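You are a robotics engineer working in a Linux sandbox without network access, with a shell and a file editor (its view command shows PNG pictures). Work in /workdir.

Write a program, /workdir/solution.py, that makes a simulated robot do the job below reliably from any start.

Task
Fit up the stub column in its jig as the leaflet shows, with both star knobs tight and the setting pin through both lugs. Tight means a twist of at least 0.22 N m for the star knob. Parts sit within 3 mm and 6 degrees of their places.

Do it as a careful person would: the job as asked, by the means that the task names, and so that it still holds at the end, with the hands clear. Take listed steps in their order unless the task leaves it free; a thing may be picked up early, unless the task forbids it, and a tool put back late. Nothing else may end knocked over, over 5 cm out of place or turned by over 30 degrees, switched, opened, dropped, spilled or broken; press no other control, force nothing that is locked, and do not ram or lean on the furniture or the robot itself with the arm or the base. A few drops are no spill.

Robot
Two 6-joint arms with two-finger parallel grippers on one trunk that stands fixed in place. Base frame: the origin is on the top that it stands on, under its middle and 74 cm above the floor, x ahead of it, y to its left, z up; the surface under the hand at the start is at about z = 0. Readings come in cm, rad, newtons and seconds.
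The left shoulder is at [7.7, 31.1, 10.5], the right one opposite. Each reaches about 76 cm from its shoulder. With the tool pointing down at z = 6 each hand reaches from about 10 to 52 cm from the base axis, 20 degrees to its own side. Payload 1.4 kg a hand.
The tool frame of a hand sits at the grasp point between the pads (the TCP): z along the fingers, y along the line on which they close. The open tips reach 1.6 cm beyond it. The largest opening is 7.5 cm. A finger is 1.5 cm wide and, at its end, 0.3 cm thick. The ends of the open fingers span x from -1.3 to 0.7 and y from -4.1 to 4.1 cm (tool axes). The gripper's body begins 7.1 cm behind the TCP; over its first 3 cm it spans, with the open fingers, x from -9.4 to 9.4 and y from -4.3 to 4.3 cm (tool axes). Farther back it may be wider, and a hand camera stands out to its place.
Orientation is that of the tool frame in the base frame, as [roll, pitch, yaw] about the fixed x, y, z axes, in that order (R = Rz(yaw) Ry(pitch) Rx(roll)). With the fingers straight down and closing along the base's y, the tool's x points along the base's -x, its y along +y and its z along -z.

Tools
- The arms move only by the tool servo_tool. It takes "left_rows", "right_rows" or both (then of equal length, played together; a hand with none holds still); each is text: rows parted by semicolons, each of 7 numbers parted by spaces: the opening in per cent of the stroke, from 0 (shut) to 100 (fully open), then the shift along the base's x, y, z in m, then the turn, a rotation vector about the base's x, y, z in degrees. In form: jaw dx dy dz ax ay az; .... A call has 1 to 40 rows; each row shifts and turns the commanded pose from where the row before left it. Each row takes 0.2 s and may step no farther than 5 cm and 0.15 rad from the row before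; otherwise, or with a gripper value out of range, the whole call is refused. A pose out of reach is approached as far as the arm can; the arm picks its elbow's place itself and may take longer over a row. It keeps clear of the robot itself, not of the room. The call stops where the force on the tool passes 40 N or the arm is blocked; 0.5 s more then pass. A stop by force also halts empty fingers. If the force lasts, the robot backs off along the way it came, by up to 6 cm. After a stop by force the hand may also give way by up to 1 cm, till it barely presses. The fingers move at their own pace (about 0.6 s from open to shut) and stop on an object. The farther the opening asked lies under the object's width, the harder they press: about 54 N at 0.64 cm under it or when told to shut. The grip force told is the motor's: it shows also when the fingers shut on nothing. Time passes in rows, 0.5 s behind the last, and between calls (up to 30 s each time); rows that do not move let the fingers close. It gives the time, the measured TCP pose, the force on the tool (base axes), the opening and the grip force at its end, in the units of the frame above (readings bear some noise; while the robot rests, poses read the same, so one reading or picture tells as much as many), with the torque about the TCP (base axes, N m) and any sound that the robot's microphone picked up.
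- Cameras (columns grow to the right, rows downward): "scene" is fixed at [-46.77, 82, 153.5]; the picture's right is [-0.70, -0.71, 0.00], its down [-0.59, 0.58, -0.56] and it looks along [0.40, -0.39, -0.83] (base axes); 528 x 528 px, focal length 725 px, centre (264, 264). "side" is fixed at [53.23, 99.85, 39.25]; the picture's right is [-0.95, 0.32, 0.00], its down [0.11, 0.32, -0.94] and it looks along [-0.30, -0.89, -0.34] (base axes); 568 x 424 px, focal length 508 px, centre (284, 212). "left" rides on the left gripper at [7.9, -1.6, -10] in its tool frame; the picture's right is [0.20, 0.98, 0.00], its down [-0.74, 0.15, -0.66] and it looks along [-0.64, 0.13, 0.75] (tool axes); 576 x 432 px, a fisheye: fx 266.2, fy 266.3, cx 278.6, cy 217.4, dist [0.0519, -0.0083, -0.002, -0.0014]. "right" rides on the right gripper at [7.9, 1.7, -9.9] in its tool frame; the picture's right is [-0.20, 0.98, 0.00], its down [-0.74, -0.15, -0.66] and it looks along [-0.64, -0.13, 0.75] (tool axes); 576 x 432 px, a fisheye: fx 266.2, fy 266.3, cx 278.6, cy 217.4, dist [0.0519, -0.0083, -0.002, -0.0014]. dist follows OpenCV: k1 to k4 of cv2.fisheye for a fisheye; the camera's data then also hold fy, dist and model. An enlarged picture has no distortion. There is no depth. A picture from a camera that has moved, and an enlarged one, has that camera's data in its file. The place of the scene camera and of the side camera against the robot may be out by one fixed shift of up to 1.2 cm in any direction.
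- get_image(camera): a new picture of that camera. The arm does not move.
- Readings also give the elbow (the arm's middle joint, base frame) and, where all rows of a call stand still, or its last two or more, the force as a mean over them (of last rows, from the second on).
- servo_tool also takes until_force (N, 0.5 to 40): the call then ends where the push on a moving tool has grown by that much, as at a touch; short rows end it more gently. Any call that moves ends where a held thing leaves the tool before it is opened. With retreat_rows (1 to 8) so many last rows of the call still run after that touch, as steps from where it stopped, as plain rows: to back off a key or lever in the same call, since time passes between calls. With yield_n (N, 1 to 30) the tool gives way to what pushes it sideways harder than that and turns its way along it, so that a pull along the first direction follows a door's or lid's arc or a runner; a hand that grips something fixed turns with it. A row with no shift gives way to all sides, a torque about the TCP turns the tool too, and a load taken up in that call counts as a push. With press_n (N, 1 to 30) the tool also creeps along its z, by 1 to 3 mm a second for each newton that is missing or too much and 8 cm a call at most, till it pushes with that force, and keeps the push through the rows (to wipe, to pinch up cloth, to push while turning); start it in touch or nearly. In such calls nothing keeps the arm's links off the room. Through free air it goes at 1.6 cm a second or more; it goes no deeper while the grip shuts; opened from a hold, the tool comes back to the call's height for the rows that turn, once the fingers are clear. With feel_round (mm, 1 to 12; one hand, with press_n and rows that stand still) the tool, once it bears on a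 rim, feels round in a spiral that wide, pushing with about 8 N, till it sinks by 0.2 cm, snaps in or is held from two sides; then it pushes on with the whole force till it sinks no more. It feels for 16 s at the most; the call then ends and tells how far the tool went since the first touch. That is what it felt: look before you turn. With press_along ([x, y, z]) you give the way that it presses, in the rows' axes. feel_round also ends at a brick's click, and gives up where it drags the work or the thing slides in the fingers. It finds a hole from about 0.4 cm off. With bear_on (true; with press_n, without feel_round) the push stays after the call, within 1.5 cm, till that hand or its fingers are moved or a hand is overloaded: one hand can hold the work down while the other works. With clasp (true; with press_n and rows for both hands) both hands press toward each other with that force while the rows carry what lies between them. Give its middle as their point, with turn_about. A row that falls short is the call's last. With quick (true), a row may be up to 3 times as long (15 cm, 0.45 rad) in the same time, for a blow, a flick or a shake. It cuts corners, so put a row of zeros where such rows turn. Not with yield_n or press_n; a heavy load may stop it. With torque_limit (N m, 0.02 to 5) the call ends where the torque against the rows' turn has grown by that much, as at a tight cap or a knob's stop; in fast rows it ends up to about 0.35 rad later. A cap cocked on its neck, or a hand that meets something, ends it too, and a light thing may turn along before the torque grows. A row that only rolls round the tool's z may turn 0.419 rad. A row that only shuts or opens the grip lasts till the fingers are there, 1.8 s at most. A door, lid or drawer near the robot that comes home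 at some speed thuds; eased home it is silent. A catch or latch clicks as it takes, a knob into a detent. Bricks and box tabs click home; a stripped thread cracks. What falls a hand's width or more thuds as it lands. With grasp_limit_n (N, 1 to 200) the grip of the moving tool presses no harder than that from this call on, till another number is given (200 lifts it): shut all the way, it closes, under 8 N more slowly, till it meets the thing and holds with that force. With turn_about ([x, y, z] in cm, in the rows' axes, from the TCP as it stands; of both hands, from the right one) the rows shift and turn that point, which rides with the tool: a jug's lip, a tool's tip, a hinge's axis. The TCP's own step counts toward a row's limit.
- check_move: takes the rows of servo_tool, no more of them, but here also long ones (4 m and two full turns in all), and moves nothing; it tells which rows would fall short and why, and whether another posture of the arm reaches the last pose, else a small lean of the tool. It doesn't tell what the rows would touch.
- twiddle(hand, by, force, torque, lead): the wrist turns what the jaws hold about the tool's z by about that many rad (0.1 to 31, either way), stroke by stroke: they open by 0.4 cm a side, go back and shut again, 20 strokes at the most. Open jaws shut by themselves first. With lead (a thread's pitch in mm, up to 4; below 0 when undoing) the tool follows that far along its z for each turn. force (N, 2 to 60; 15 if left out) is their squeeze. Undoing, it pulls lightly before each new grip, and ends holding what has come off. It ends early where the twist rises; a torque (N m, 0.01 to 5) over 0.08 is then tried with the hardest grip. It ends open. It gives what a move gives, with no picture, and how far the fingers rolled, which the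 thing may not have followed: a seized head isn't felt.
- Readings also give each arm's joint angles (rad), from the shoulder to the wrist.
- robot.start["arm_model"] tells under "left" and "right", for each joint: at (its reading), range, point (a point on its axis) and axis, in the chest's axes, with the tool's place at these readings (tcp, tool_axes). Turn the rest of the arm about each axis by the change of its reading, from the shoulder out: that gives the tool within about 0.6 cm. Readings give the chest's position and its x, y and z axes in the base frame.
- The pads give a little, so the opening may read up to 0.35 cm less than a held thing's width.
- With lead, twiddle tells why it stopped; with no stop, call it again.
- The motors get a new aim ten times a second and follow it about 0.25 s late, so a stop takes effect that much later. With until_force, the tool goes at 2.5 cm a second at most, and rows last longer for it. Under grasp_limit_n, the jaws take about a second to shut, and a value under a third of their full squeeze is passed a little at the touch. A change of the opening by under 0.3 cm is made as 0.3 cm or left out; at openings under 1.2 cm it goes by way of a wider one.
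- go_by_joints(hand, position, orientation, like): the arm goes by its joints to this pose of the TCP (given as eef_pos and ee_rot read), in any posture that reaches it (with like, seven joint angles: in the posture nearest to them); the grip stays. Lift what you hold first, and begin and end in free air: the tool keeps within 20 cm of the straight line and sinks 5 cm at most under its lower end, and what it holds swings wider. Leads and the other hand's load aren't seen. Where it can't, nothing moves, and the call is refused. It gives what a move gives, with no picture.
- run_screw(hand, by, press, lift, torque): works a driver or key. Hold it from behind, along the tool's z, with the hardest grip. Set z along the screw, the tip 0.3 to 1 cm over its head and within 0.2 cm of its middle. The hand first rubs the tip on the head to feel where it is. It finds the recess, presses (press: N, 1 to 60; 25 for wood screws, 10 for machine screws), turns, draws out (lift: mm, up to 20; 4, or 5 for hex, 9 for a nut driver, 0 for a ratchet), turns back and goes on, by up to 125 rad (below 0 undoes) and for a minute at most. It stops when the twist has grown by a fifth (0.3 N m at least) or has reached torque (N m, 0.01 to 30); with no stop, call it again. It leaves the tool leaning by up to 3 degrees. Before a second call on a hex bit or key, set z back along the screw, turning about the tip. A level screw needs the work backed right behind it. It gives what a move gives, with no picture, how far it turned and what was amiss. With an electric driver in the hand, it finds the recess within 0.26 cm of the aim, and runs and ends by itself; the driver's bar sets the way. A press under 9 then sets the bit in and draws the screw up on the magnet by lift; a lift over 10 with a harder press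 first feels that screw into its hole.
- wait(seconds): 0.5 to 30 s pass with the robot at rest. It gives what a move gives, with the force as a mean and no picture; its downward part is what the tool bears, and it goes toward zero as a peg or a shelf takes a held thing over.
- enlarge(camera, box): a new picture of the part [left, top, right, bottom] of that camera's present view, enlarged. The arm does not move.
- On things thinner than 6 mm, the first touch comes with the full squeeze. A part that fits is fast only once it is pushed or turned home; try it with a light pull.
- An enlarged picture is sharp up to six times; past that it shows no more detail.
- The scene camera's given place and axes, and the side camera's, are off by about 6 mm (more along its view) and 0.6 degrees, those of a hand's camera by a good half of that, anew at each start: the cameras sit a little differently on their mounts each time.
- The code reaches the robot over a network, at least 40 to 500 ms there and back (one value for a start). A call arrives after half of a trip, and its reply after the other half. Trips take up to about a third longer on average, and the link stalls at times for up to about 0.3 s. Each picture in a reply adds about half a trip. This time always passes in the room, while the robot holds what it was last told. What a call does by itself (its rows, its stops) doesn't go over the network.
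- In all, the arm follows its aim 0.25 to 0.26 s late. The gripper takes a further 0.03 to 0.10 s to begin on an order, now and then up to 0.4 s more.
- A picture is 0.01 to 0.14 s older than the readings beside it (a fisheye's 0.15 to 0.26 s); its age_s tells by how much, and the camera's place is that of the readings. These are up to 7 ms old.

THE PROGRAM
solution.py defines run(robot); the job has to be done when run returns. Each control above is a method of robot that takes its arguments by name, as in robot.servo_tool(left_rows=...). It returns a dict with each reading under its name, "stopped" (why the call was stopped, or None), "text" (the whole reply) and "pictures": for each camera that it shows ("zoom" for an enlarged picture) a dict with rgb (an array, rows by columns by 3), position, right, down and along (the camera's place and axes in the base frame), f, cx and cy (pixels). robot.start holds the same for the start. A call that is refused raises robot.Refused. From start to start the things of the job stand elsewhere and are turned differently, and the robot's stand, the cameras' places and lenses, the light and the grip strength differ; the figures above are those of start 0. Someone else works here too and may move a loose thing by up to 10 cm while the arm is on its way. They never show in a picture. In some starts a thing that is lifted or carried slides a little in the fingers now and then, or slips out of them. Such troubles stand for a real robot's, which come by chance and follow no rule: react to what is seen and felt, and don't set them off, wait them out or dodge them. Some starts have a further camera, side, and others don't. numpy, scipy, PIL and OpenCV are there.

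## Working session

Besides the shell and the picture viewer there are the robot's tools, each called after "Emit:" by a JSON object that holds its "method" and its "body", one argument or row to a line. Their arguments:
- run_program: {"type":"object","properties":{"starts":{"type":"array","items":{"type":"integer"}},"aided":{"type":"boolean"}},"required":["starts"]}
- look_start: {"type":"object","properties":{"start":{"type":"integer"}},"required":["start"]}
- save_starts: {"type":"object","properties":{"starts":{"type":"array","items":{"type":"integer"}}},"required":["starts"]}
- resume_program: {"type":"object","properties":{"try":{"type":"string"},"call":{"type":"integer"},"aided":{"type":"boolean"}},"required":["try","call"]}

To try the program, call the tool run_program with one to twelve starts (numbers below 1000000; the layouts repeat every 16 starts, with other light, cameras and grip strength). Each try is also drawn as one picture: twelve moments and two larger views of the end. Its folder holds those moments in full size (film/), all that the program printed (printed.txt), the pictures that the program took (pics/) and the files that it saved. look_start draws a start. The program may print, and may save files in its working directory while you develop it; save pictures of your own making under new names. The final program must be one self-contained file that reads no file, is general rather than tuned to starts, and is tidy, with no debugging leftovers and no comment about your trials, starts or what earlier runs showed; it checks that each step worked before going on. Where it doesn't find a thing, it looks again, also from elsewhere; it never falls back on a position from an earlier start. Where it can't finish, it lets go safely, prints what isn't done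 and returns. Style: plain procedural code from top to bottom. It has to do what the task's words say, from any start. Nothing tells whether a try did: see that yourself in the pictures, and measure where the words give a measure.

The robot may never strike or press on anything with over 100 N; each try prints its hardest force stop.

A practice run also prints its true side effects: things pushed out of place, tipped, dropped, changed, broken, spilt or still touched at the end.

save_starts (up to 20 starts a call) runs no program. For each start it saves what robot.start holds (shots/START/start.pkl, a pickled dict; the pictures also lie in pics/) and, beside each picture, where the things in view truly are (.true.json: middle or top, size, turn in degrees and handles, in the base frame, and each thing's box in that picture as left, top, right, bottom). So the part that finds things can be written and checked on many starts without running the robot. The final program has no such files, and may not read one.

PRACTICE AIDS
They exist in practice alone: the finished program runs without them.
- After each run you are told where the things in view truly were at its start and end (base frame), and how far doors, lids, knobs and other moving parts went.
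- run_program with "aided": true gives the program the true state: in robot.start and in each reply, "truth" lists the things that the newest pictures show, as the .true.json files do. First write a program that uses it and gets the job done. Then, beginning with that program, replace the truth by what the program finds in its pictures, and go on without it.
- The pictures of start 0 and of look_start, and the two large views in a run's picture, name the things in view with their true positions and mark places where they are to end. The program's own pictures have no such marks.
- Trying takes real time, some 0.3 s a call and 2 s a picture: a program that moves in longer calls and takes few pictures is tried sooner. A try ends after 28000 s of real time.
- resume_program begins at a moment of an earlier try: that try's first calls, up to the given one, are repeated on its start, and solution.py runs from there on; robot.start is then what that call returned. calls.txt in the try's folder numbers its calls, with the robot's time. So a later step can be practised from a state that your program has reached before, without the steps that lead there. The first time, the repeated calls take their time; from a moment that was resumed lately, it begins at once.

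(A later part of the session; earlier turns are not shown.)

```bash
cd /workdir; sed -n 560,1020p solution.py
```

```text
    'lug': tabbed([(2.2, 0), (2.2, 4.1), (1.9, 4.4), (-1.9, 4.4), (-2.2, 4.1), (-2.2, 0)], 2.3, [circle(0, 2.6, 0.7)]),
    'pin': moved(lathe(0, 0, [(0.35, -4.5), (0.627, -3.6), (0.627, 3.6), (0.35, 4.5)], 24), turn('y', 90))}


def middle_of(kind):
    corners = MESH[kind]['edges'][:, 0]
    return (corners.min(0) + corners.max(0)) / 2


def skin(kind, M):
    """Points all along the edges of a thing at a pose."""
    return apply(M, np.linspace(*MESH[kind]['edges'].transpose(1, 0, 2), 8).reshape(-1, 3))


def block(x, y, length, width, low, high, frame=np.eye(4)):
    return frame @ shift(x, y, (low + high) / 2), np.array([length, width, high - low]) / 2


BLOCKS = {
    'jig': [block(0, 0, 19, 30, 0, 2)] + [b for a in BOTH for b in (
        block(a * 4.8, -a * 4.8, 1.2, 1.2, 2, 3.7), block(a * 4.5, a * 9, 1, 1, 2, 4.6), block(a * 4.5, a * 12.1, 3.6, 1.8, 2, 3.2))],
    'holder': [block(0, 0, 15.5, 20, 0, 2)] + [b for a in BOTH for b in (
        block(4.25 + a * 2.3, -5.5, 0.8, 4, 2, 2.8), block(4.25 + a * 2.3, -5.5, 0.8, 2.7, 2.8, 3.2))],
    'rest': [block(0, 0, 15, 23.5, 0, 0.8)] + [block(a * 3.05, 0, 1, 22.5, 0.8, 2) for a in BOTH],
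    'leaflet': [block(5, 0, 11, 43, 0, 31, inverse(BOARD)), block(10, 0, 20, 43, 0, 1)],
    'sole': [block(0, 0, 13, 13, 0, 0.6)], 'head': [block(0, 0, 9.4, 5.6, 0, 0.6)],
    'post': [block(0, 0, 5, 5, 0, 10), block(0, 0, 5, 2, 10, 10.6)],
    'knob': [block(0, 0, 3.8, 3.8, 0, 2.4)], 'strap': [block(0, 0, 7, 2.4, 0, 1)],
    'gusset': [block(-0.05, 0, 3.7, 0.6, -0.6, 2.5), block(-0.35, 0, 3.1, 0.6, 2.5, 4.2), block(-0.7, 0, 2.4, 0.6, 4.2, 6)],
    'lug': [block(0, 0, 4.4, 0.6, -0.6, 4.4)], 'pin': [block(0, 0, 9, 1.2, -0.6, 0.6)]}

# A finger's sections in the tool frame: z, front, back, and its inner and outer side beyond the opening.
FINGER = [(-6.3, 0.55, -7.9, 0.4, 2.7), (-3.3, 0.42, -5.18, 0.216, 1.646), (-1.09, 0.37, -3.2, 0.085, 0.76),
          (0.2, 0.36, -2.03, 0.005, 0.538), (1.6, 0.37, -0.756, 0.0, 0.285)]
PALM = prism(oblong(-4.3, 0, 10.6, 9.8), -16, -6.3)


def fingers_mesh(opening, spare=0.0):
    fingers = []
    for side in BOTH:
        rings = []
        for z, front, back, inner, outer in FINGER:
            ring = [(back - spare, inner - spare), (front + spare, inner - spare),
                    (front + spare, outer + spare), (back - spare, inner + 0.25 + spare)]
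            rings.append([(x, side * (opening / 2 + y), z + spare) for x, y in ring[::side]])
        fingers.append(loft(rings))
    return joined(fingers)


# ---------------------------------------------------------------- keeping clear
# The cell is a dict: the robot, its newest readings, the things (a scene) and each hand's calibration and load.

STROKE = 7.5
STAND = [block(0, 0, 11, 11, 0, 9), block(-3, 0, 9, 9, 9, 30), block(-8, 0, 14, 16, 30, 80)] + [
    b for side in BOTH for b in (block(6, 30 * side, 8, 8, 0, 13), block(6, 30 * side, 7.5, 20.5, 0, 1))]
SHUNNED = [block(0, 0, 12.5, 7, 0, 6.2)] + [
    b for side in BOTH for b in (block(6, 30 * side, 10.2, 10.2, 0, 12.2), block(6, 30 * side, 8.4, 23.4, 0, 7.1))]
ARM_BALLS = {1: [(0, 0, 0, 5.5), (0, 0, 5, 5), (0, 0, 10, 4.3), (0, 0, 16, 4.3), (0, 0, 21, 4.3)],
             2: [(0, 0, 0, 5.2), (5, 0, 5, 4.6), (11, 0, 6, 4), (17, 0, 6, 4), (24.5, 0, 6, 4.6)],
             3: [(0, 0, -7.4, 4.6), (4, 0, -7.4, 3.6), (-4, 0, -7.4, 3.6)]}


class Trouble(Exception):
    """A step did not work."""


def other(hand):
    return 'right' if hand == 'left' else 'left'


def kind_of(name):
    return name.split()[0]


def hand_balls(hand, opening):
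    """Balls, as x, y, z and radius in the tool frame, that wrap the gripper and its camera."""
    z = np.r_[np.arange(1.6, -2, -0.45), -2.6, -3.4, -4.4, -5.4]
    front, back, inner, outer = (np.interp(z, *np.array(FINGER).T[[0, k]]) for k in range(1, 5))
    front = np.maximum(front, 0.5)
    balls = [np.c_[x, side * (opening / 2 + y), z, 0 * z] for side in BOTH
             for x, y in ((front, inner), (front, outer), (back, inner), (back, inner + 0.3), ((front + back) / 2, outer * 0.8))]
    balls.append([(x, y, -7.4, 1.1) for x in np.linspace(-8.5, 0, 6) for y in np.linspace(-4, 4, 6)])
    balls.append([(0, side * (opening / 2 + 1.7), -6.8, 1.1) for side in BOTH])
    balls.append([(-4.4, 0, z, 3.6) for z in (-11, -14, -17)])
    balls.append([(x, -SIDE[hand] * (0.2 * x), z, r) for x, z, r in ((1, -11, 1.8), (3.5, -11, 1.5), (5.8, -11, 1.6), (8.3, -10.5, 2.1))])
    return np.vstack(balls)


def thing_balls(kind, M):
    points = []
    for frame, half in BLOCKS[kind]:
        grid = np.meshgrid(*(np.linspace(-h, h, int(np.ceil(h / 0.8)) + 1) for h in half))
        grid = np.stack(grid, -1).reshape(-1, 3)
        points.append(apply(M @ frame, grid[(np.abs(grid) > half - 1e-6).sum(1) > 1]))
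    points = np.vstack(points)
    return np.c_[points, np.zeros(len(points))]


def carried(frames, balls):
    balls = np.asarray(balls, float)
    centres = balls[:, :3] @ frames[:, :3, :3].transpose(0, 2, 1) + frames[:, None, :3, 3]
    return np.concatenate([centres, np.tile(balls[:, 3:], (len(frames), 1, 1))], 2)


def joints_read(cell, hand):
    a, side = cell['now'][hand + '_joint angles'], SIDE[hand]
    return np.array([-a[0] * side, a[1], a[3], a[4], (a[5] - np.pi / 2) * side, a[6] * side])


def joints_now(cell, hand):
    return joints_read(cell, hand) + cell[hand]['offsets']


def tool_now(cell, hand):
    """Where the tool truly is: the readings, with the joints' offsets and what the last look added."""
    arm, q, drift = cell[hand], joints_read(cell, hand), cell[hand]['drift']
    tool = tool_read(cell['now'], hand) @ inverse(links(DRAWN[hand], q)[-1]) @ links(arm, q + arm['offsets'])[-1]
    return pose(tool[:3, 3] + drift[:3, 3], drift[:3, :3] @ tool[:3, :3])


def hand_blocks(hand, opening, tool):
    """Blocks that wrap a gripper and its camera."""
    blocks = [block(-4.3, 0, 10.6, 10.4, -9, -6.3, tool), block(-4.4, 0, 7.2, 7.2, -20, -9, tool), block(5, -SIDE[hand], 11, 5, -13, -8.4, tool)]
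    for low, high in itertools.pairwise((-6.3, -4.6, -3.1, -1.8, -0.7, 0.2, 1, 1.8)):
        back, outer = (np.interp(0.7 * low + 0.3 * high, *np.array(FINGER).T[[0, k]]) for k in (2, 4))
        blocks += [block((0.45 + back) / 2, side * (opening + outer) / 2, 0.45 - back, outer, low, high, tool) for side in BOTH]
    return blocks


def arm_blocks(cell, hand, q):
    frames = links(cell[hand], q)
    return [block(0, 0, 10, 10, -5, 31, frames[1]), block(11, 0, 36, 10, -4, 11, frames[2]),
            block(0, 0, 15, 10, -12, 4, frames[3])] + hand_blocks(hand, cell['now'][hand + '_grip_width'], frames[6])


def obstacles(cell, hand=None, without=()):
    """The blocks round an arm; if its hand is named, those of the other arm and its load are among them."""
    things = cell['things']
    blocks = STAND + cell['unseen'] + (arm_blocks(cell, other(hand), joints_now(cell, other(hand))) if hand else [])
    for name in things:
        if name not in (*without, *SIDE) and things[name]['parent'] not in ([hand] if hand else SIDE):
            M = placed(things, name)
            blocks = blocks + [(M @ frame, half) for frame, half in BLOCKS[kind_of(name)]]
    return blocks


def gaps_to(frame, half, points):
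    """How far points are outside a block, given by its frame and its half sizes."""
    outside = np.abs((points - frame[:3, 3]) @ frame[:3, :3]) - half
    return np.linalg.norm(np.maximum(outside, 0), axis=-1) + np.minimum(outside.max(-1), 0)


def gaps_round(frames, balls, blocks):
    """The gaps, for each posture, from the arm's outer links and these balls on its tool to the bench and to each near block."""
    everything = np.concatenate([carried(frames[k], ARM_BALLS[k]) for k in (2, 3)] + [carried(frames[-1], balls)], 1)
    centres, radii = everything[..., :3], everything[..., 3]
    near = [(frame, half) for frame, half in blocks if half.max() > 7 or gaps_to(frame, half, frames[-1][:, :3, 3]).min() < 25]
    return [(gaps - radii).min(1) for gaps in [centres[..., 2]] + [gaps_to(frame, half, centres) for frame, half in near]]


def clearance(cell, hand, q, balls, blocks):
    """The least gap, for each row of joint angles, from the arm to the bench and the blocks,
    and to the limits that the robot keeps, by its readings, round its own body."""
    true, read = links(cell[hand], np.atleast_2d(q)), links(DRAWN[hand], np.atleast_2d(q) - cell[hand]['offsets'])
    limbs = np.concatenate([carried(read[k], ARM_BALLS[k]) for k in (1, 2)], 1)
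    own = carried(read[-1], balls[(balls[:, 3] > 0) & (balls[:, 3] < 3)])[:, :, None] - limbs[:, None] * (1, 1, 1, -1)
    own = (np.linalg.norm(own[..., :3], axis=3) - own[..., 3]).min((1, 2), initial=9) + 1.2
    return np.min(gaps_round(true, balls, blocks) + [gaps + cell[hand]['daring'] for gaps in [own] + gaps_round(read, balls, SHUNNED)[1:]], 0)


def leeway(arm, q):
    """How far the nearest joint, or its reading, is from its limit."""
    if q is None:
        return -1.0
    both = np.array([q, q - arm['offsets']])
    return np.minimum(both - LOWEST, HIGHEST - both).min() + arm['daring'] / 25


def elbow_bend(arm, tool):
    """The elbow's reading at a tool pose; below zero beyond the arm's length."""
    q = joints_for(arm, tool)
    return -1.0 if q is None else q[2] - arm['offsets'][2]


def load_balls(cell, hand):
    balls = [hand_balls(hand, cell['now'][hand + '_grip_width'])]
    for name, thing in cell['things'].items():
        if thing['parent'] == hand:
            balls.append(thing_balls(kind_of(name), thing['at']))
    return np.vstack(balls)


def between(a, b, step=0.04):
    return np.linspace(a, b, int(np.abs(b - a).max() / step) + 2)


def route(cell, hand, goal):
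    """Joint angles to pass through, so that the arm and its load stay clear on the way to the goal.
    Random paths grow from both ends till two can be joined; the berth is lessened where none can."""
    start, balls, blocks = joints_now(cell, hand), load_balls(cell, hand), obstacles(cell, hand)
    ends, rng = np.array([start, goal]), np.random.default_rng(len(cell['failures']))
    places, gaps = links(cell[hand], ends)[-1][:, :3, 3], clearance(cell, hand, ends, balls, blocks)

    def free(a, b):
        for step in (0.2, 0.03):
            q = between(a, b, step)
            away = np.linalg.norm(links(cell[hand], q)[-1][:, None, :3, 3] - places, axis=2)
            if (clearance(cell, hand, q, balls, blocks) < np.minimum(berth, (gaps - 0.15 + 0.06 * berth * away).min(1))).any():
                return False
        return True

    def length(path):
        return np.linalg.norm(np.diff(path, axis=0), axis=1).sum()

    for berth in (2.5, 1.6, 1.0):
        if free(start, goal):
            return [start, goal]
        trees, found = ([[start]], [[goal]]), []
        for count in range(500):
            side = count % 2
            path = trees[side][int(len(trees[side]) * rng.random() ** 2)]
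            step = rng.normal(size=6) * (0.3, 0.25, 0.3, 0.3, 0.3, 0.4) + rng.random() * np.array([0, -0.6, 0, 0.1, 0, 0])
            q = np.clip(path[-1] + rng.uniform(0.1, 0.7 + count / 500) * step, LOWEST + 0.15, HIGHEST - 0.15)
            if q[2] > 0.4 and free(path[-1], q):
                trees[side].append(path + [q])
                joins = sorted((path + [q] + rest[::-1] for rest in trees[1 - side]), key=length)
                found += [join[::1 - 2 * side] for join in joins[:3] if free(q, join[len(path) + 1])]
            if len(found) > 5 or found and count > 150:
                break
        if found:
            path = min(found, key=length)
            for k in range(len(path) - 2, 0, -1):
                if free(path[k - 1], path[k + 1]):
                    del path[k]
            return path
    raise Trouble(f'the {hand} arm has no clear way')


# ---------------------------------------------------------------- moving

def step_between(a, b):
    """The shift, and the turn about the TCP, from one pose to another, in the base's axes."""
    return np.r_[b[:3, 3] - a[:3, 3], Rotation.from_matrix(b[:3, :3] @ a[:3, :3].T).as_rotvec()]


def servo(cell, hand, steps, **options):
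    jaw = 100 * cell[hand]['jaw'] / STROKE
    rows = [' '.join(f'{v:.5f}' for v in (jaw, *step[:3] / 100, *np.degrees(step[3:]))) for step in np.array(steps, float)]
    for first in range(0, len(rows), 40):
        try:
            cell['now'] = cell['robot'].servo_tool(**{hand + '_rows': ';'.join(rows[first:first + 40])}, **options)
        except cell['robot'].Refused as refusal:
            return str(refusal)
        if cell['now']['stopped']:
            break
    cell['things'][hand]['at'] = tool_now(cell, hand)
    return cell['now']['stopped']


def eased(count):
    """From 0 to 1 in so many gentle steps, and one more to come to rest."""
    t = np.r_[np.linspace(0, 1, count + 1), 1]
    return t * t * (3 - 2 * t)


def travel(cell, hand, goal):
    """Goes through free air to these joint angles, more slowly with a load."""
    if leeway(cell[hand], goal) < -0.01:
        raise Trouble(f'the {hand} arm falls short')
    cell[hand]['drift'] = np.eye(4)
    path = np.array(route(cell, hand, goal)) - cell[hand]['offsets']
    rows = 45 if any(thing['parent'] == hand for thing in cell['things'].values()) else 30
    # The arm sags more as it stretches, so each leg is short and begins from a new reading.
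    legs = [np.linspace(a, b, int(np.abs(b - a)[1:3].max() / 0.5) + 2)[1:] for a, b in zip(path, path[1:])]
    for stop in np.vstack(legs):
        start = joints_read(cell, hand)
        tools = links(DRAWN[hand], np.linspace(start, stop, 21))[-1]
        pace = np.abs([step_between(a, b) for a, b in zip(tools, tools[1:])])
        count = int(rows * max(np.linalg.norm(pace[:, :3], axis=1).max() / 3.5, np.linalg.norm(pace[:, 3:], axis=1).max() / 0.13)) + 3
        tools = links(DRAWN[hand], start + eased(count)[:, None] * (stop - start))[-1]
        if servo(cell, hand, [step_between(a, b) for a, b in zip(tools, tools[1:])]):
            raise Trouble(f'the {hand} arm was stopped on its way')
    reach = np.linalg.norm(tool_now(cell, hand)[:2, 3] - DRAWN[hand]['foot'][:2])
    cell[hand]['drift'] = shift(z=-0.015 * max(reach - 30, 0))


def come_to_rest(cell, hand):
    for _ in range(8):
        before = cell['now'][hand + '_eef_pos']
        cell['now'] = cell['robot'].wait(seconds=0.5)
        if np.linalg.norm(np.subtract(cell['now'][hand + '_eef_pos'], before)) < 0.04:
            break
    cell['things'][hand]['at'] = tool_now(cell, hand)


def step_to(cell, hand, tool):
    """The step of the readings that takes the true tool to this pose."""
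    step = step_between(tool_now(cell, hand), tool)
    read, true = jacobian(DRAWN[hand], joints_read(cell, hand)), jacobian(cell[hand], joints_now(cell, hand))
    weights = np.array([1, 1, 1, 20, 20, 20])
    A = true * weights[:, None]
    return step + (read - true) @ np.linalg.solve(A.T @ A + 0.5 * np.eye(6), A.T @ (step * weights))


def glide(cell, hand, tool, speed=1.0, **options):
    """Goes straight to a pose close by, by so many cm a row."""
    step = step_to(cell, hand, tool)
    count = int(1.5 * max(np.linalg.norm(step[:3]) / speed, np.linalg.norm(step[3:]) / 0.06)) + 1
    return servo(cell, hand, np.diff(eased(count))[:, None] * step, **options)


def sweep(cell, hand, tools, **options):
    """Moves the tool as from each of these poses to the next."""
    drift = cell[hand]['drift']
    q = [joints_for(cell[hand], pose(M[:3, 3] - drift[:3, 3], drift[:3, :3].T @ M[:3, :3])) for M in tools]
    if any(angles is None for angles in q):
        raise Trouble(f'the {hand} arm falls short')
    tools = links(DRAWN[hand], np.array(q) - cell[hand]['offsets'])[-1]
    return servo(cell, hand, [step_between(a, b) for a, b in zip(tools, tools[1:])] + [np.zeros(6)], **options)


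def rise(cell, hand, height, rows=3):
    return servo(cell, hand, np.outer(np.diff(eased(rows)), (0, 0, height, 0, 0, 0)))


def miss(cell, hand, tool, point=(0, 0, 0)):
    """How far, in cm and degrees, a point of the tool is from where this pose would put it."""
    step = step_between(tool_now(cell, hand) @ shift(*point), tool @ shift(*point))
    return np.linalg.norm(step[:3]), np.degrees(np.linalg.norm(step[3:]))


def held_up(cell, hand, start, sent, most):
    """Tells whether the tool has fallen so far short of the steps sent since a reading, and if so eases off."""
    lost = (sent - step_between(start, tool_read(cell['now'], hand)))[:3] @ unit(sent[:3] + 1e-9)
    if lost > most:
        servo(cell, hand, np.outer([-0.4, -0.3, 0], sent * min(lost / np.linalg.norm(sent[:3]), 1)))
    return lost > most


def settle(cell, hand, tool, within=0.1, point=(0, 0, 0), tries=6):
    """Goes to a pose close by and nudges the tool until it rests there in spite of the joints' friction."""
    far, turned = miss(cell, hand, tool)
    start, sent = tool_read(cell['now'], hand), step_to(cell, hand, tool)
    if far > 0.8 or turned > 4:
        if glide(cell, hand, tool, 0.8):
            raise Trouble(f'something is in the way of the {hand} hand')
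        if held_up(cell, hand, start, sent, 1 + 0.1 * far):
            return
    start, sent = tool_read(cell['now'], hand), np.zeros(6)
    for _ in range(tries):
        far, turned = miss(cell, hand, tool, point)
        step = step_to(cell, hand, tool)
        if far < within and turned < 0.2 + 6 * within or far > 5 or turned > 14:
            return
        sent += 0.9 * step
        if servo(cell, hand, np.outer([0.5, 0.4, 0, 0], step)) or held_up(cell, hand, start, sent, 0.75):
            return


def open_to(cell, hand, opening, **options):
    cell[hand]['jaw'] = float(np.clip(opening, 0, STROKE))
    servo(cell, hand, np.zeros((3, 6)), **options)
    return cell['now'][hand + '_grip_width']


# ---------------------------------------------------------------- looking

def new_cell(robot):
    cell = {'robot': robot, 'now': robot.start, 'things': {}, 'views': [], 'done': {}, 'failures': [],
            'unseen': [block(55, 0, 90, 200, 0, 11), block(70, 0, 40, 200, 0, 30)]}
    for hand in SIDE:
        lens = robot.start['pictures'][hand]
        cell[hand] = {'foot': DRAWN[hand]['foot'], 'pads': DRAWN[hand]['pads'] + (-0.2, 0, 0.22), 'offsets': np.zeros(6),
                      'first joints': joints_read(cell, hand), 'drift': np.eye(4), 'jaw': STROKE, 'daring': 0, 'lens': lens,
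                      'mount': inverse(tool_read(robot.start, hand)) @ camera_pose(lens),
                      'mount doubt': doubt(0.4, 0.4, 0.6, 0.3, 0.3, 0.3)}
        cell['things'][hand] = node(None, tool_now(cell, hand))
    return cell


def wide_picture(cell, hand):
    come_to_rest(cell, hand)
    return cell['robot'].get_image(camera=hand)['pictures'][hand]


def close_picture(cell, hand, points):
    """An enlarged picture round points that are given in the camera's frame."""
    lens = cell[hand]['lens']
    size = np.array(lens['rgb'].shape[1::-1])
    pixels = project(lens, points)
    low = np.clip(pixels.min(0) - 8, (60, 0), size - (120, 60))
    high = np.clip(pixels.max(0) + 8, low + 50, size - (60, 0))
    return cell['robot'].enlarge(camera=hand, box=[int(v) for v in (*low, *high)])['pictures']['zoom']


def share(n):
    """The part of a node's edges that the last fit found."""
    return n['matched'] / max(n['expected'], 10)


def calibrate_mount(cell, hand):
    """Finds the camera's true place on the gripper from the fingers' outline."""
    arm, opening = cell[hand], cell['now'][hand + '_grip_width']
    tips = [(0, side * (opening / 2 + 1.2), z) for side in BOTH for z in (2, -2)]
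    picture = close_picture(cell, hand, apply(inverse(arm['mount']), tips))
    scene = {'camera': node(None, arm['mount'], root=arm['mount doubt']), 'fingers': node(None, np.eye(4), fingers_mesh(opening))}
    search(scene, 'camera', picture, 'camera')
    fit(scene, [(picture, 'camera')], (8, 5, 3, 2))
    if share(scene['fingers']) > 0.3:
        arm['mount'] = placed(scene, 'camera')
        arm['mount doubt'] = np.linalg.cholesky(scene['camera']['covariance'] + doubt(0.02, 0.02, 0.04, 0.02, 0.02, 0.02) ** 2)


def viewpoint(cell, hand, target, distance, roll=None, sides=None):
    """The cost and the joint angles of a pose from which the hand's camera sees a point from about that far,
    from above or from one of these sides."""
    rng, now = np.random.default_rng(int(cell['now']['time'])), joints_now(cell, hand)
    choices = []
    for _ in range(1200):
        slant = abs(rng.normal(0, 30)) if sides is None else rng.uniform(0, 70)
        far, aside = distance * rng.uniform(0.8, 1.25), rng.uniform((-32, -18), (-6, 18))
        eye = pose(target) @ turn('zxz', (rng.uniform(0, 360), 180 - slant, rng.uniform(0, 360))) @ shift(z=-far)
        q = joints_for(cell[hand], eye @ turn('xy', aside) @ inverse(cell[hand]['mount']))
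        if leeway(cell[hand], q) > 0.12 and q[2] > 0.5:
            cost = slant / 25 if sides is None else 4 * np.arccos((-sides @ eye[:3, 2]).max())
            cost += max(aside[0] + 18, 0) / 12 + 4 * abs(np.log(far / distance)) + (0.25 * np.abs(q - now).sum() if roll is None else abs(q[5] - roll))
            choices.append((cost, q))
    balls, blocks = load_balls(cell, hand), obstacles(cell)
    for cost, q in sorted(choices, key=lambda choice: choice[0]):
        if clearance(cell, hand, q, balls, blocks)[0] > 3:
            return cost, q
    return np.inf, None


def view(cell, target, distance, hands=SIDE, roll=None, sides=None):
    """Has the handier arm look at a point and keeps the picture; tells which hand that is, if any could."""
    _, q, hand = min(((*viewpoint(cell, hand, target, distance, roll, sides), hand) for hand in hands), key=lambda choice: choice[0])
    if q is None:
        return None
    try:
        park(cell, other(hand))
        travel(cell, hand, q)
        if cell[hand]['jaw'] < STROKE and not any(thing['parent'] == hand for thing in cell['things'].values()):
            open_to(cell, hand, STROKE)
    except Trouble:
        return None
    cell['views'].append({'hand': hand, 'picture': wide_picture(cell, hand), 'joints': joints_read(cell, hand),
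                          'opening': cell['now'][hand + '_grip_width']})
    return hand


def tool_of(cell, seen):
    return links(cell[seen['hand']], seen['joints'] + cell[seen['hand']]['offsets'])[-1]


def park(cell, hand):
    if np.abs(joints_now(cell, hand) - PARKED[hand]).max() > 0.2:
        travel(cell, hand, PARKED[hand])


# ---------------------------------------------------------------- finding things on the bench
```

```bash
cd /workdir; for r in 045_start427 050_start443 052_start427; do echo == $r; grep -n -i "force\b.*40\|STOP\|stopped" runs/$r/log.txt | grep -v -i "until\|torque\|twist" | head -10; done; cat runs/057_start523/printed.txt; cat dev/S | head -30
```

```text
== 045_start427
381:STOP left stopped in row 3 (left hand): the force on the tool passed its limit at 40 N (the readings are from after the stop); the commanded pose is now the measured one [3.4, -5.3, 1.0] [39.49, -12.54, 4.02]
382:TROUBLE something is in the way of the left hand stopped in row 3 (left hand): the force on the tool passed its limit at 40 N (the readings are from after the stop); the commanded pose is now the measured one 69]
385:stops so far: 1, the hardest at 40 N
386:stopped in row 3 (left hand): the force on the tool passed its limit at 40 N (the readings are from after the stop); the commanded pose is now the measured one
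613:STOP left stopped in row 16 (left hand): the arm was blocked; the commanded pose is now the measured one [0.0, 1.0, -4.7] [49.86, 65.55, 33.7]
614:TROUBLE the left arm was stopped on its way stopped in row 16 (left hand): the arm was blocked; the commanded pose is now the measured one ts allow a turn about the tool's z of: [2.269, -1.745]
617:stops so far: 2, the hardest at 40 N
618:stopped in row 16 (left hand): the arm was blocked; the commanded pose is now the measured one
620:STOP left stopped in row 9 (left hand): the arm was blocked; the commanded pose is now the measured one [-0.6, 0.7, -3.1] [50.75, 49.9, 27.69]
621:TROUBLE the left arm was stopped on its way stopped in row 9 (left hand): the arm was blocked; the commanded pose is now the measured one ints allow a turn about the tool's z of: [2.094, -1.92]
== 050_start443
369:STOP left stopped in row 4 (left hand): the force on the tool passed its limit at 40 N (the readings are from after the stop); the commanded pose is now the measured one [-4.6, 6.6, 1.6] [39.61, -12.55, 4.66]
558:STOP left stopped in row 16 (left hand): the arm was blocked; the commanded pose is now the measured one [1.0, 0.6, -3.7] [50.03, 65.13, 31.92]
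559:TROUBLE the left arm was stopped on its way stopped in row 16 (left hand): the arm was blocked; the commanded pose is now the measured one ts allow a turn about the tool's z of: [2.269, -1.745]
562:stops so far: 2, the hardest at 40 N
563:stopped in row 16 (left hand): the arm was blocked; the commanded pose is now the measured one
565:STOP left stopped in row 7 (left hand): the arm was blocked; the commanded pose is now the measured one [0.2, 0.1, -3.2] [48.96, 59.67, 32.57]
566:TROUBLE the left arm was stopped on its way stopped in row 7 (left hand): the arm was blocked; the commanded pose is now the measured one ints allow a turn about the tool's z of: [2.094, -1.92]
569:stops so far: 3, the hardest at 40 N
570:stopped in row 7 (left hand): the arm was blocked; the commanded pose is now the measured one
== 052_start427
180:STOP left stopped in row 17 (left hand): the arm was blocked; the commanded pose is now the measured one [0.3, 0.3, -3.2] [48.03, 69.84, 24.64]
181:TROUBLE the left arm was stopped on its way stopped in row 17 (left hand): the arm was blocked; the commanded pose is now the measured one 26.4, 35.1]
185:stops so far: 1
186:stopped in row 17 (left hand): the arm was blocked; the commanded pose is now the measured one
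188:STOP left stopped in row 15 (left hand): the arm was blocked; the commanded pose is now the measured one [-0.3, 0.2, -3.6] [54.06, 58.7, 31.05]
189:TROUBLE the left arm was stopped on its way stopped in row 15 (left hand): the arm was blocked; the commanded pose is now the measured one 26.4, 35.1]
193:stops so far: 2
194:stopped in row 15 (left hand): the arm was blocked; the commanded pose is now the measured one
196:STOP left stopped in row 8 (left hand): the arm was blocked; the commanded pose is now the measured one [0.2, -0.2, -3.7] [52.27, 53.25, 31.83]
197:TROUBLE the left arm was stopped on its way stopped in row 8 (left hand): the arm was blocked; the commanded pose is now the measured one  -26.4, 35.1]
The column is fitted up, with both knobs tight and the pin through both lugs.
#!/usr/bin/env python
# S run:k run:wk ... (run sticks) -> /tmp/a.png ; tiles 432 px, 4 a row
import sys,glob,cv2,numpy as np
d=sorted(glob.glob('/workdir/runs/*'))[-1]; ims=[]
for k in sys.argv[1:]:
    if ':' in k: r,k=k.split(':'); d=sorted(glob.glob('/workdir/runs/*start'+r) or glob.glob('/workdir/runs/'+r+'*'))[-1]
    fs=sorted(glob.glob(d+'/snaps/*.jpg')); n=int(k.lstrip('w')); im=cv2.imread(fs[n-1 if n>0 else n])
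    im=im[:,:576] if k[0]=='w' else im[:,-576:]
    ims.append(cv2.resize(cv2.dilate(im,np.ones((1,1))),(460,460),interpolation=cv2.INTER_AREA))
while len(ims)>3 and len(ims)%3: ims.append(0*ims[0])
im=np.vstack([np.hstack(ims[i:i+3]) for i in range(0,len(ims),3)])
cv2.imwrite('/tmp/a.png',(255*(im/255.)**0.75).astype(np.uint8))
```

```bash
cd /workdir; sed -n 365,392p runs/045_start427/log.txt | cut -c1-330; echo; sed -n 355,385p runs/050_start443/log.txt | cut -c1-330; ls runs/045_start427 runs/050_start443 | grep -i troub
```

```text
  miss 0.2 0.68
  miss 3.18 8.48
AGAIN knob 2 knob 2 0.26 0.67 -83.79 149.55
look 72 knob 2 kno2=0.67/547 hand [ 0.    0.   -0.01 -0.12  0.34 -0.  ]
   moved knob 2 [ 0.15 -0.4   0.    0.    0.    0.26]
  miss 0.49 0.87
look 73 knob 2 kno2=0.67/579 hand [-0.04  0.06 -0.14  0.01  0.07  0.  ]
   moved knob 2 [ 0.2  -0.24  0.    0.    0.   -0.03]
  miss 0.41 0.42
look 74 knob 2 kno2=0.68/575 hand [-0.04  0.04 -0.11  0.08 -0.18  0.01]
   moved knob 2 [ 0.15 -0.14  0.    0.    0.   -0.19]
  miss 0.3 0.38
  shut 3.27
look 75 knob 2 kno2=0.67/466 hand [-0.    0.02 -0.07 -0.18 -0.03  0.  ]
   moved knob 2 [ 0.07 -0.03  0.    0.    0.   -0.03]
  gripped [-0.31 -0.   -0.01  0.38  0.18  0.31]
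STOP left stopped in row 3 (left hand): the force on the tool passed its limit at 40 N (the readings are from after the stop); the commanded pose is now the measured one [3.4, -5.3, 1.0] [39.49, -12.54, 4.02]
TROUBLE something is in the way of the left hand stopped in row 3 (left hand): the force on the tool passed its limit at 40 N (the readings are from after the stop); the commanded pose is now the measured one 69]
chest position: [0.02, -0.0, 10.49]
chest axes: [[1.0, 0.0, 0.0], [0.0, 1.0, 0.0], [0.0, 0.0, 1.0]]
stops so far: 1, the hardest at 40 N
stopped in row 3 (left hand): the force on the tool passed its limit at 40 N (the readings are from after the stop); the commanded pose is now the measured one
== checkpoint trouble 0 call 497 time 1006.9 MB 432
   slide 0.25 0.63 65.3 67.94
   slide 0.55 0.12 -92.01 67.94
   slide 0.85 0.11 -93.63 67.94
   slide 1.15 0.09 -101.5 67.94
   slide 1.45 0.18 -75.56 67.94

look 69 knob 1 kno1=0.67/533 hand [-0.    0.    0.    0.02  0.06 -0.  ]
   moved knob 1 [ 0.14 -0.49  0.    0.    0.   -0.01]
  miss 0.63 0.45
look 70 knob 1 kno1=0.66/581 hand [-0.02  0.02 -0.1   0.05 -0.03  0.01]
   moved knob 1 [ 0.08 -0.07  0.    0.    0.   -0.13]
  miss 0.36 0.11
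look 71 knob 1 kno1=0.67/583 hand [-0.06  0.05 -0.07 -0.01 -0.15 -0.  ]
   moved knob 1 [ 0.23 -0.17  0.    0.    0.    0.04]
  miss 0.4 0.38
AGAIN knob 1 knob 1 0.15 0.65 -142.5 150.31
look 72 knob 1 kno1=0.65/590 hand [-0.    0.   -0.    0.06 -0.04  0.  ]
   moved knob 1 [ 0.45 -0.42  0.    0.    0.    0.03]
TROUBLE the left hand does not get to the knob 1 None 
== checkpoint trouble 0 call 496 time 859.5 MB 420
STOP left stopped in row 4 (left hand): the force on the tool passed its limit at 40 N (the readings are from after the stop); the commanded pose is now the measured one [-4.6, 6.6, 1.6] [39.61, -12.55, 4.66]
look 73 knob 1 kno1=0.81/65 hand [-0.07 -0.13 -0.15  0.22  0.13 -0.02]
   moved knob 1 [0.93 1.41 0.   0.   0.   7.89]
look 74 knob 1 kno1=0.74/409 hand [ 0.01 -0.04 -0.15  0.49  0.06  0.01]
   moved knob 1 [-0.02  0.16  0.    0.    0.    0.16]
PICK knob 1 left lean -14 cost 6.71 t 871.5
look 75 knob 1 kno1=0.75/471 hand [ 0.06 -0.03 -0.17  1.54 -0.    0.  ]
   moved knob 1 [-0.65  0.28  0.    0.    0.   -0.36]
  miss 3.05 3.27
look 76 knob 1 kno1=0.76/488 hand [ 0.02 -0.04  0.17  0.52  0.27 -0.  ]
   moved knob 1 [-0.06  0.17  0.    0.    0.    0.06]
  miss 0.15 1.25
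  miss 3.56 1.25
look 77 knob 1 kno1=0.75/532 hand [ 0.04  0.03  0.13 -0.01  0.11  0.01]
   moved knob 1 [-0.16 -0.09  0.    0.    0.   -0.15]
  miss 0.23 0.28
look 78 knob 1 kno1=0.75/534 hand [-0.    0.01 -0.    0.01 -0.19  0.  ]
cell_trouble0.pkl
cell_trouble1.pkl
cell_trouble2.pkl
cell_trouble0.pkl
cell_trouble1.pkl
cell_trouble2.pkl
```

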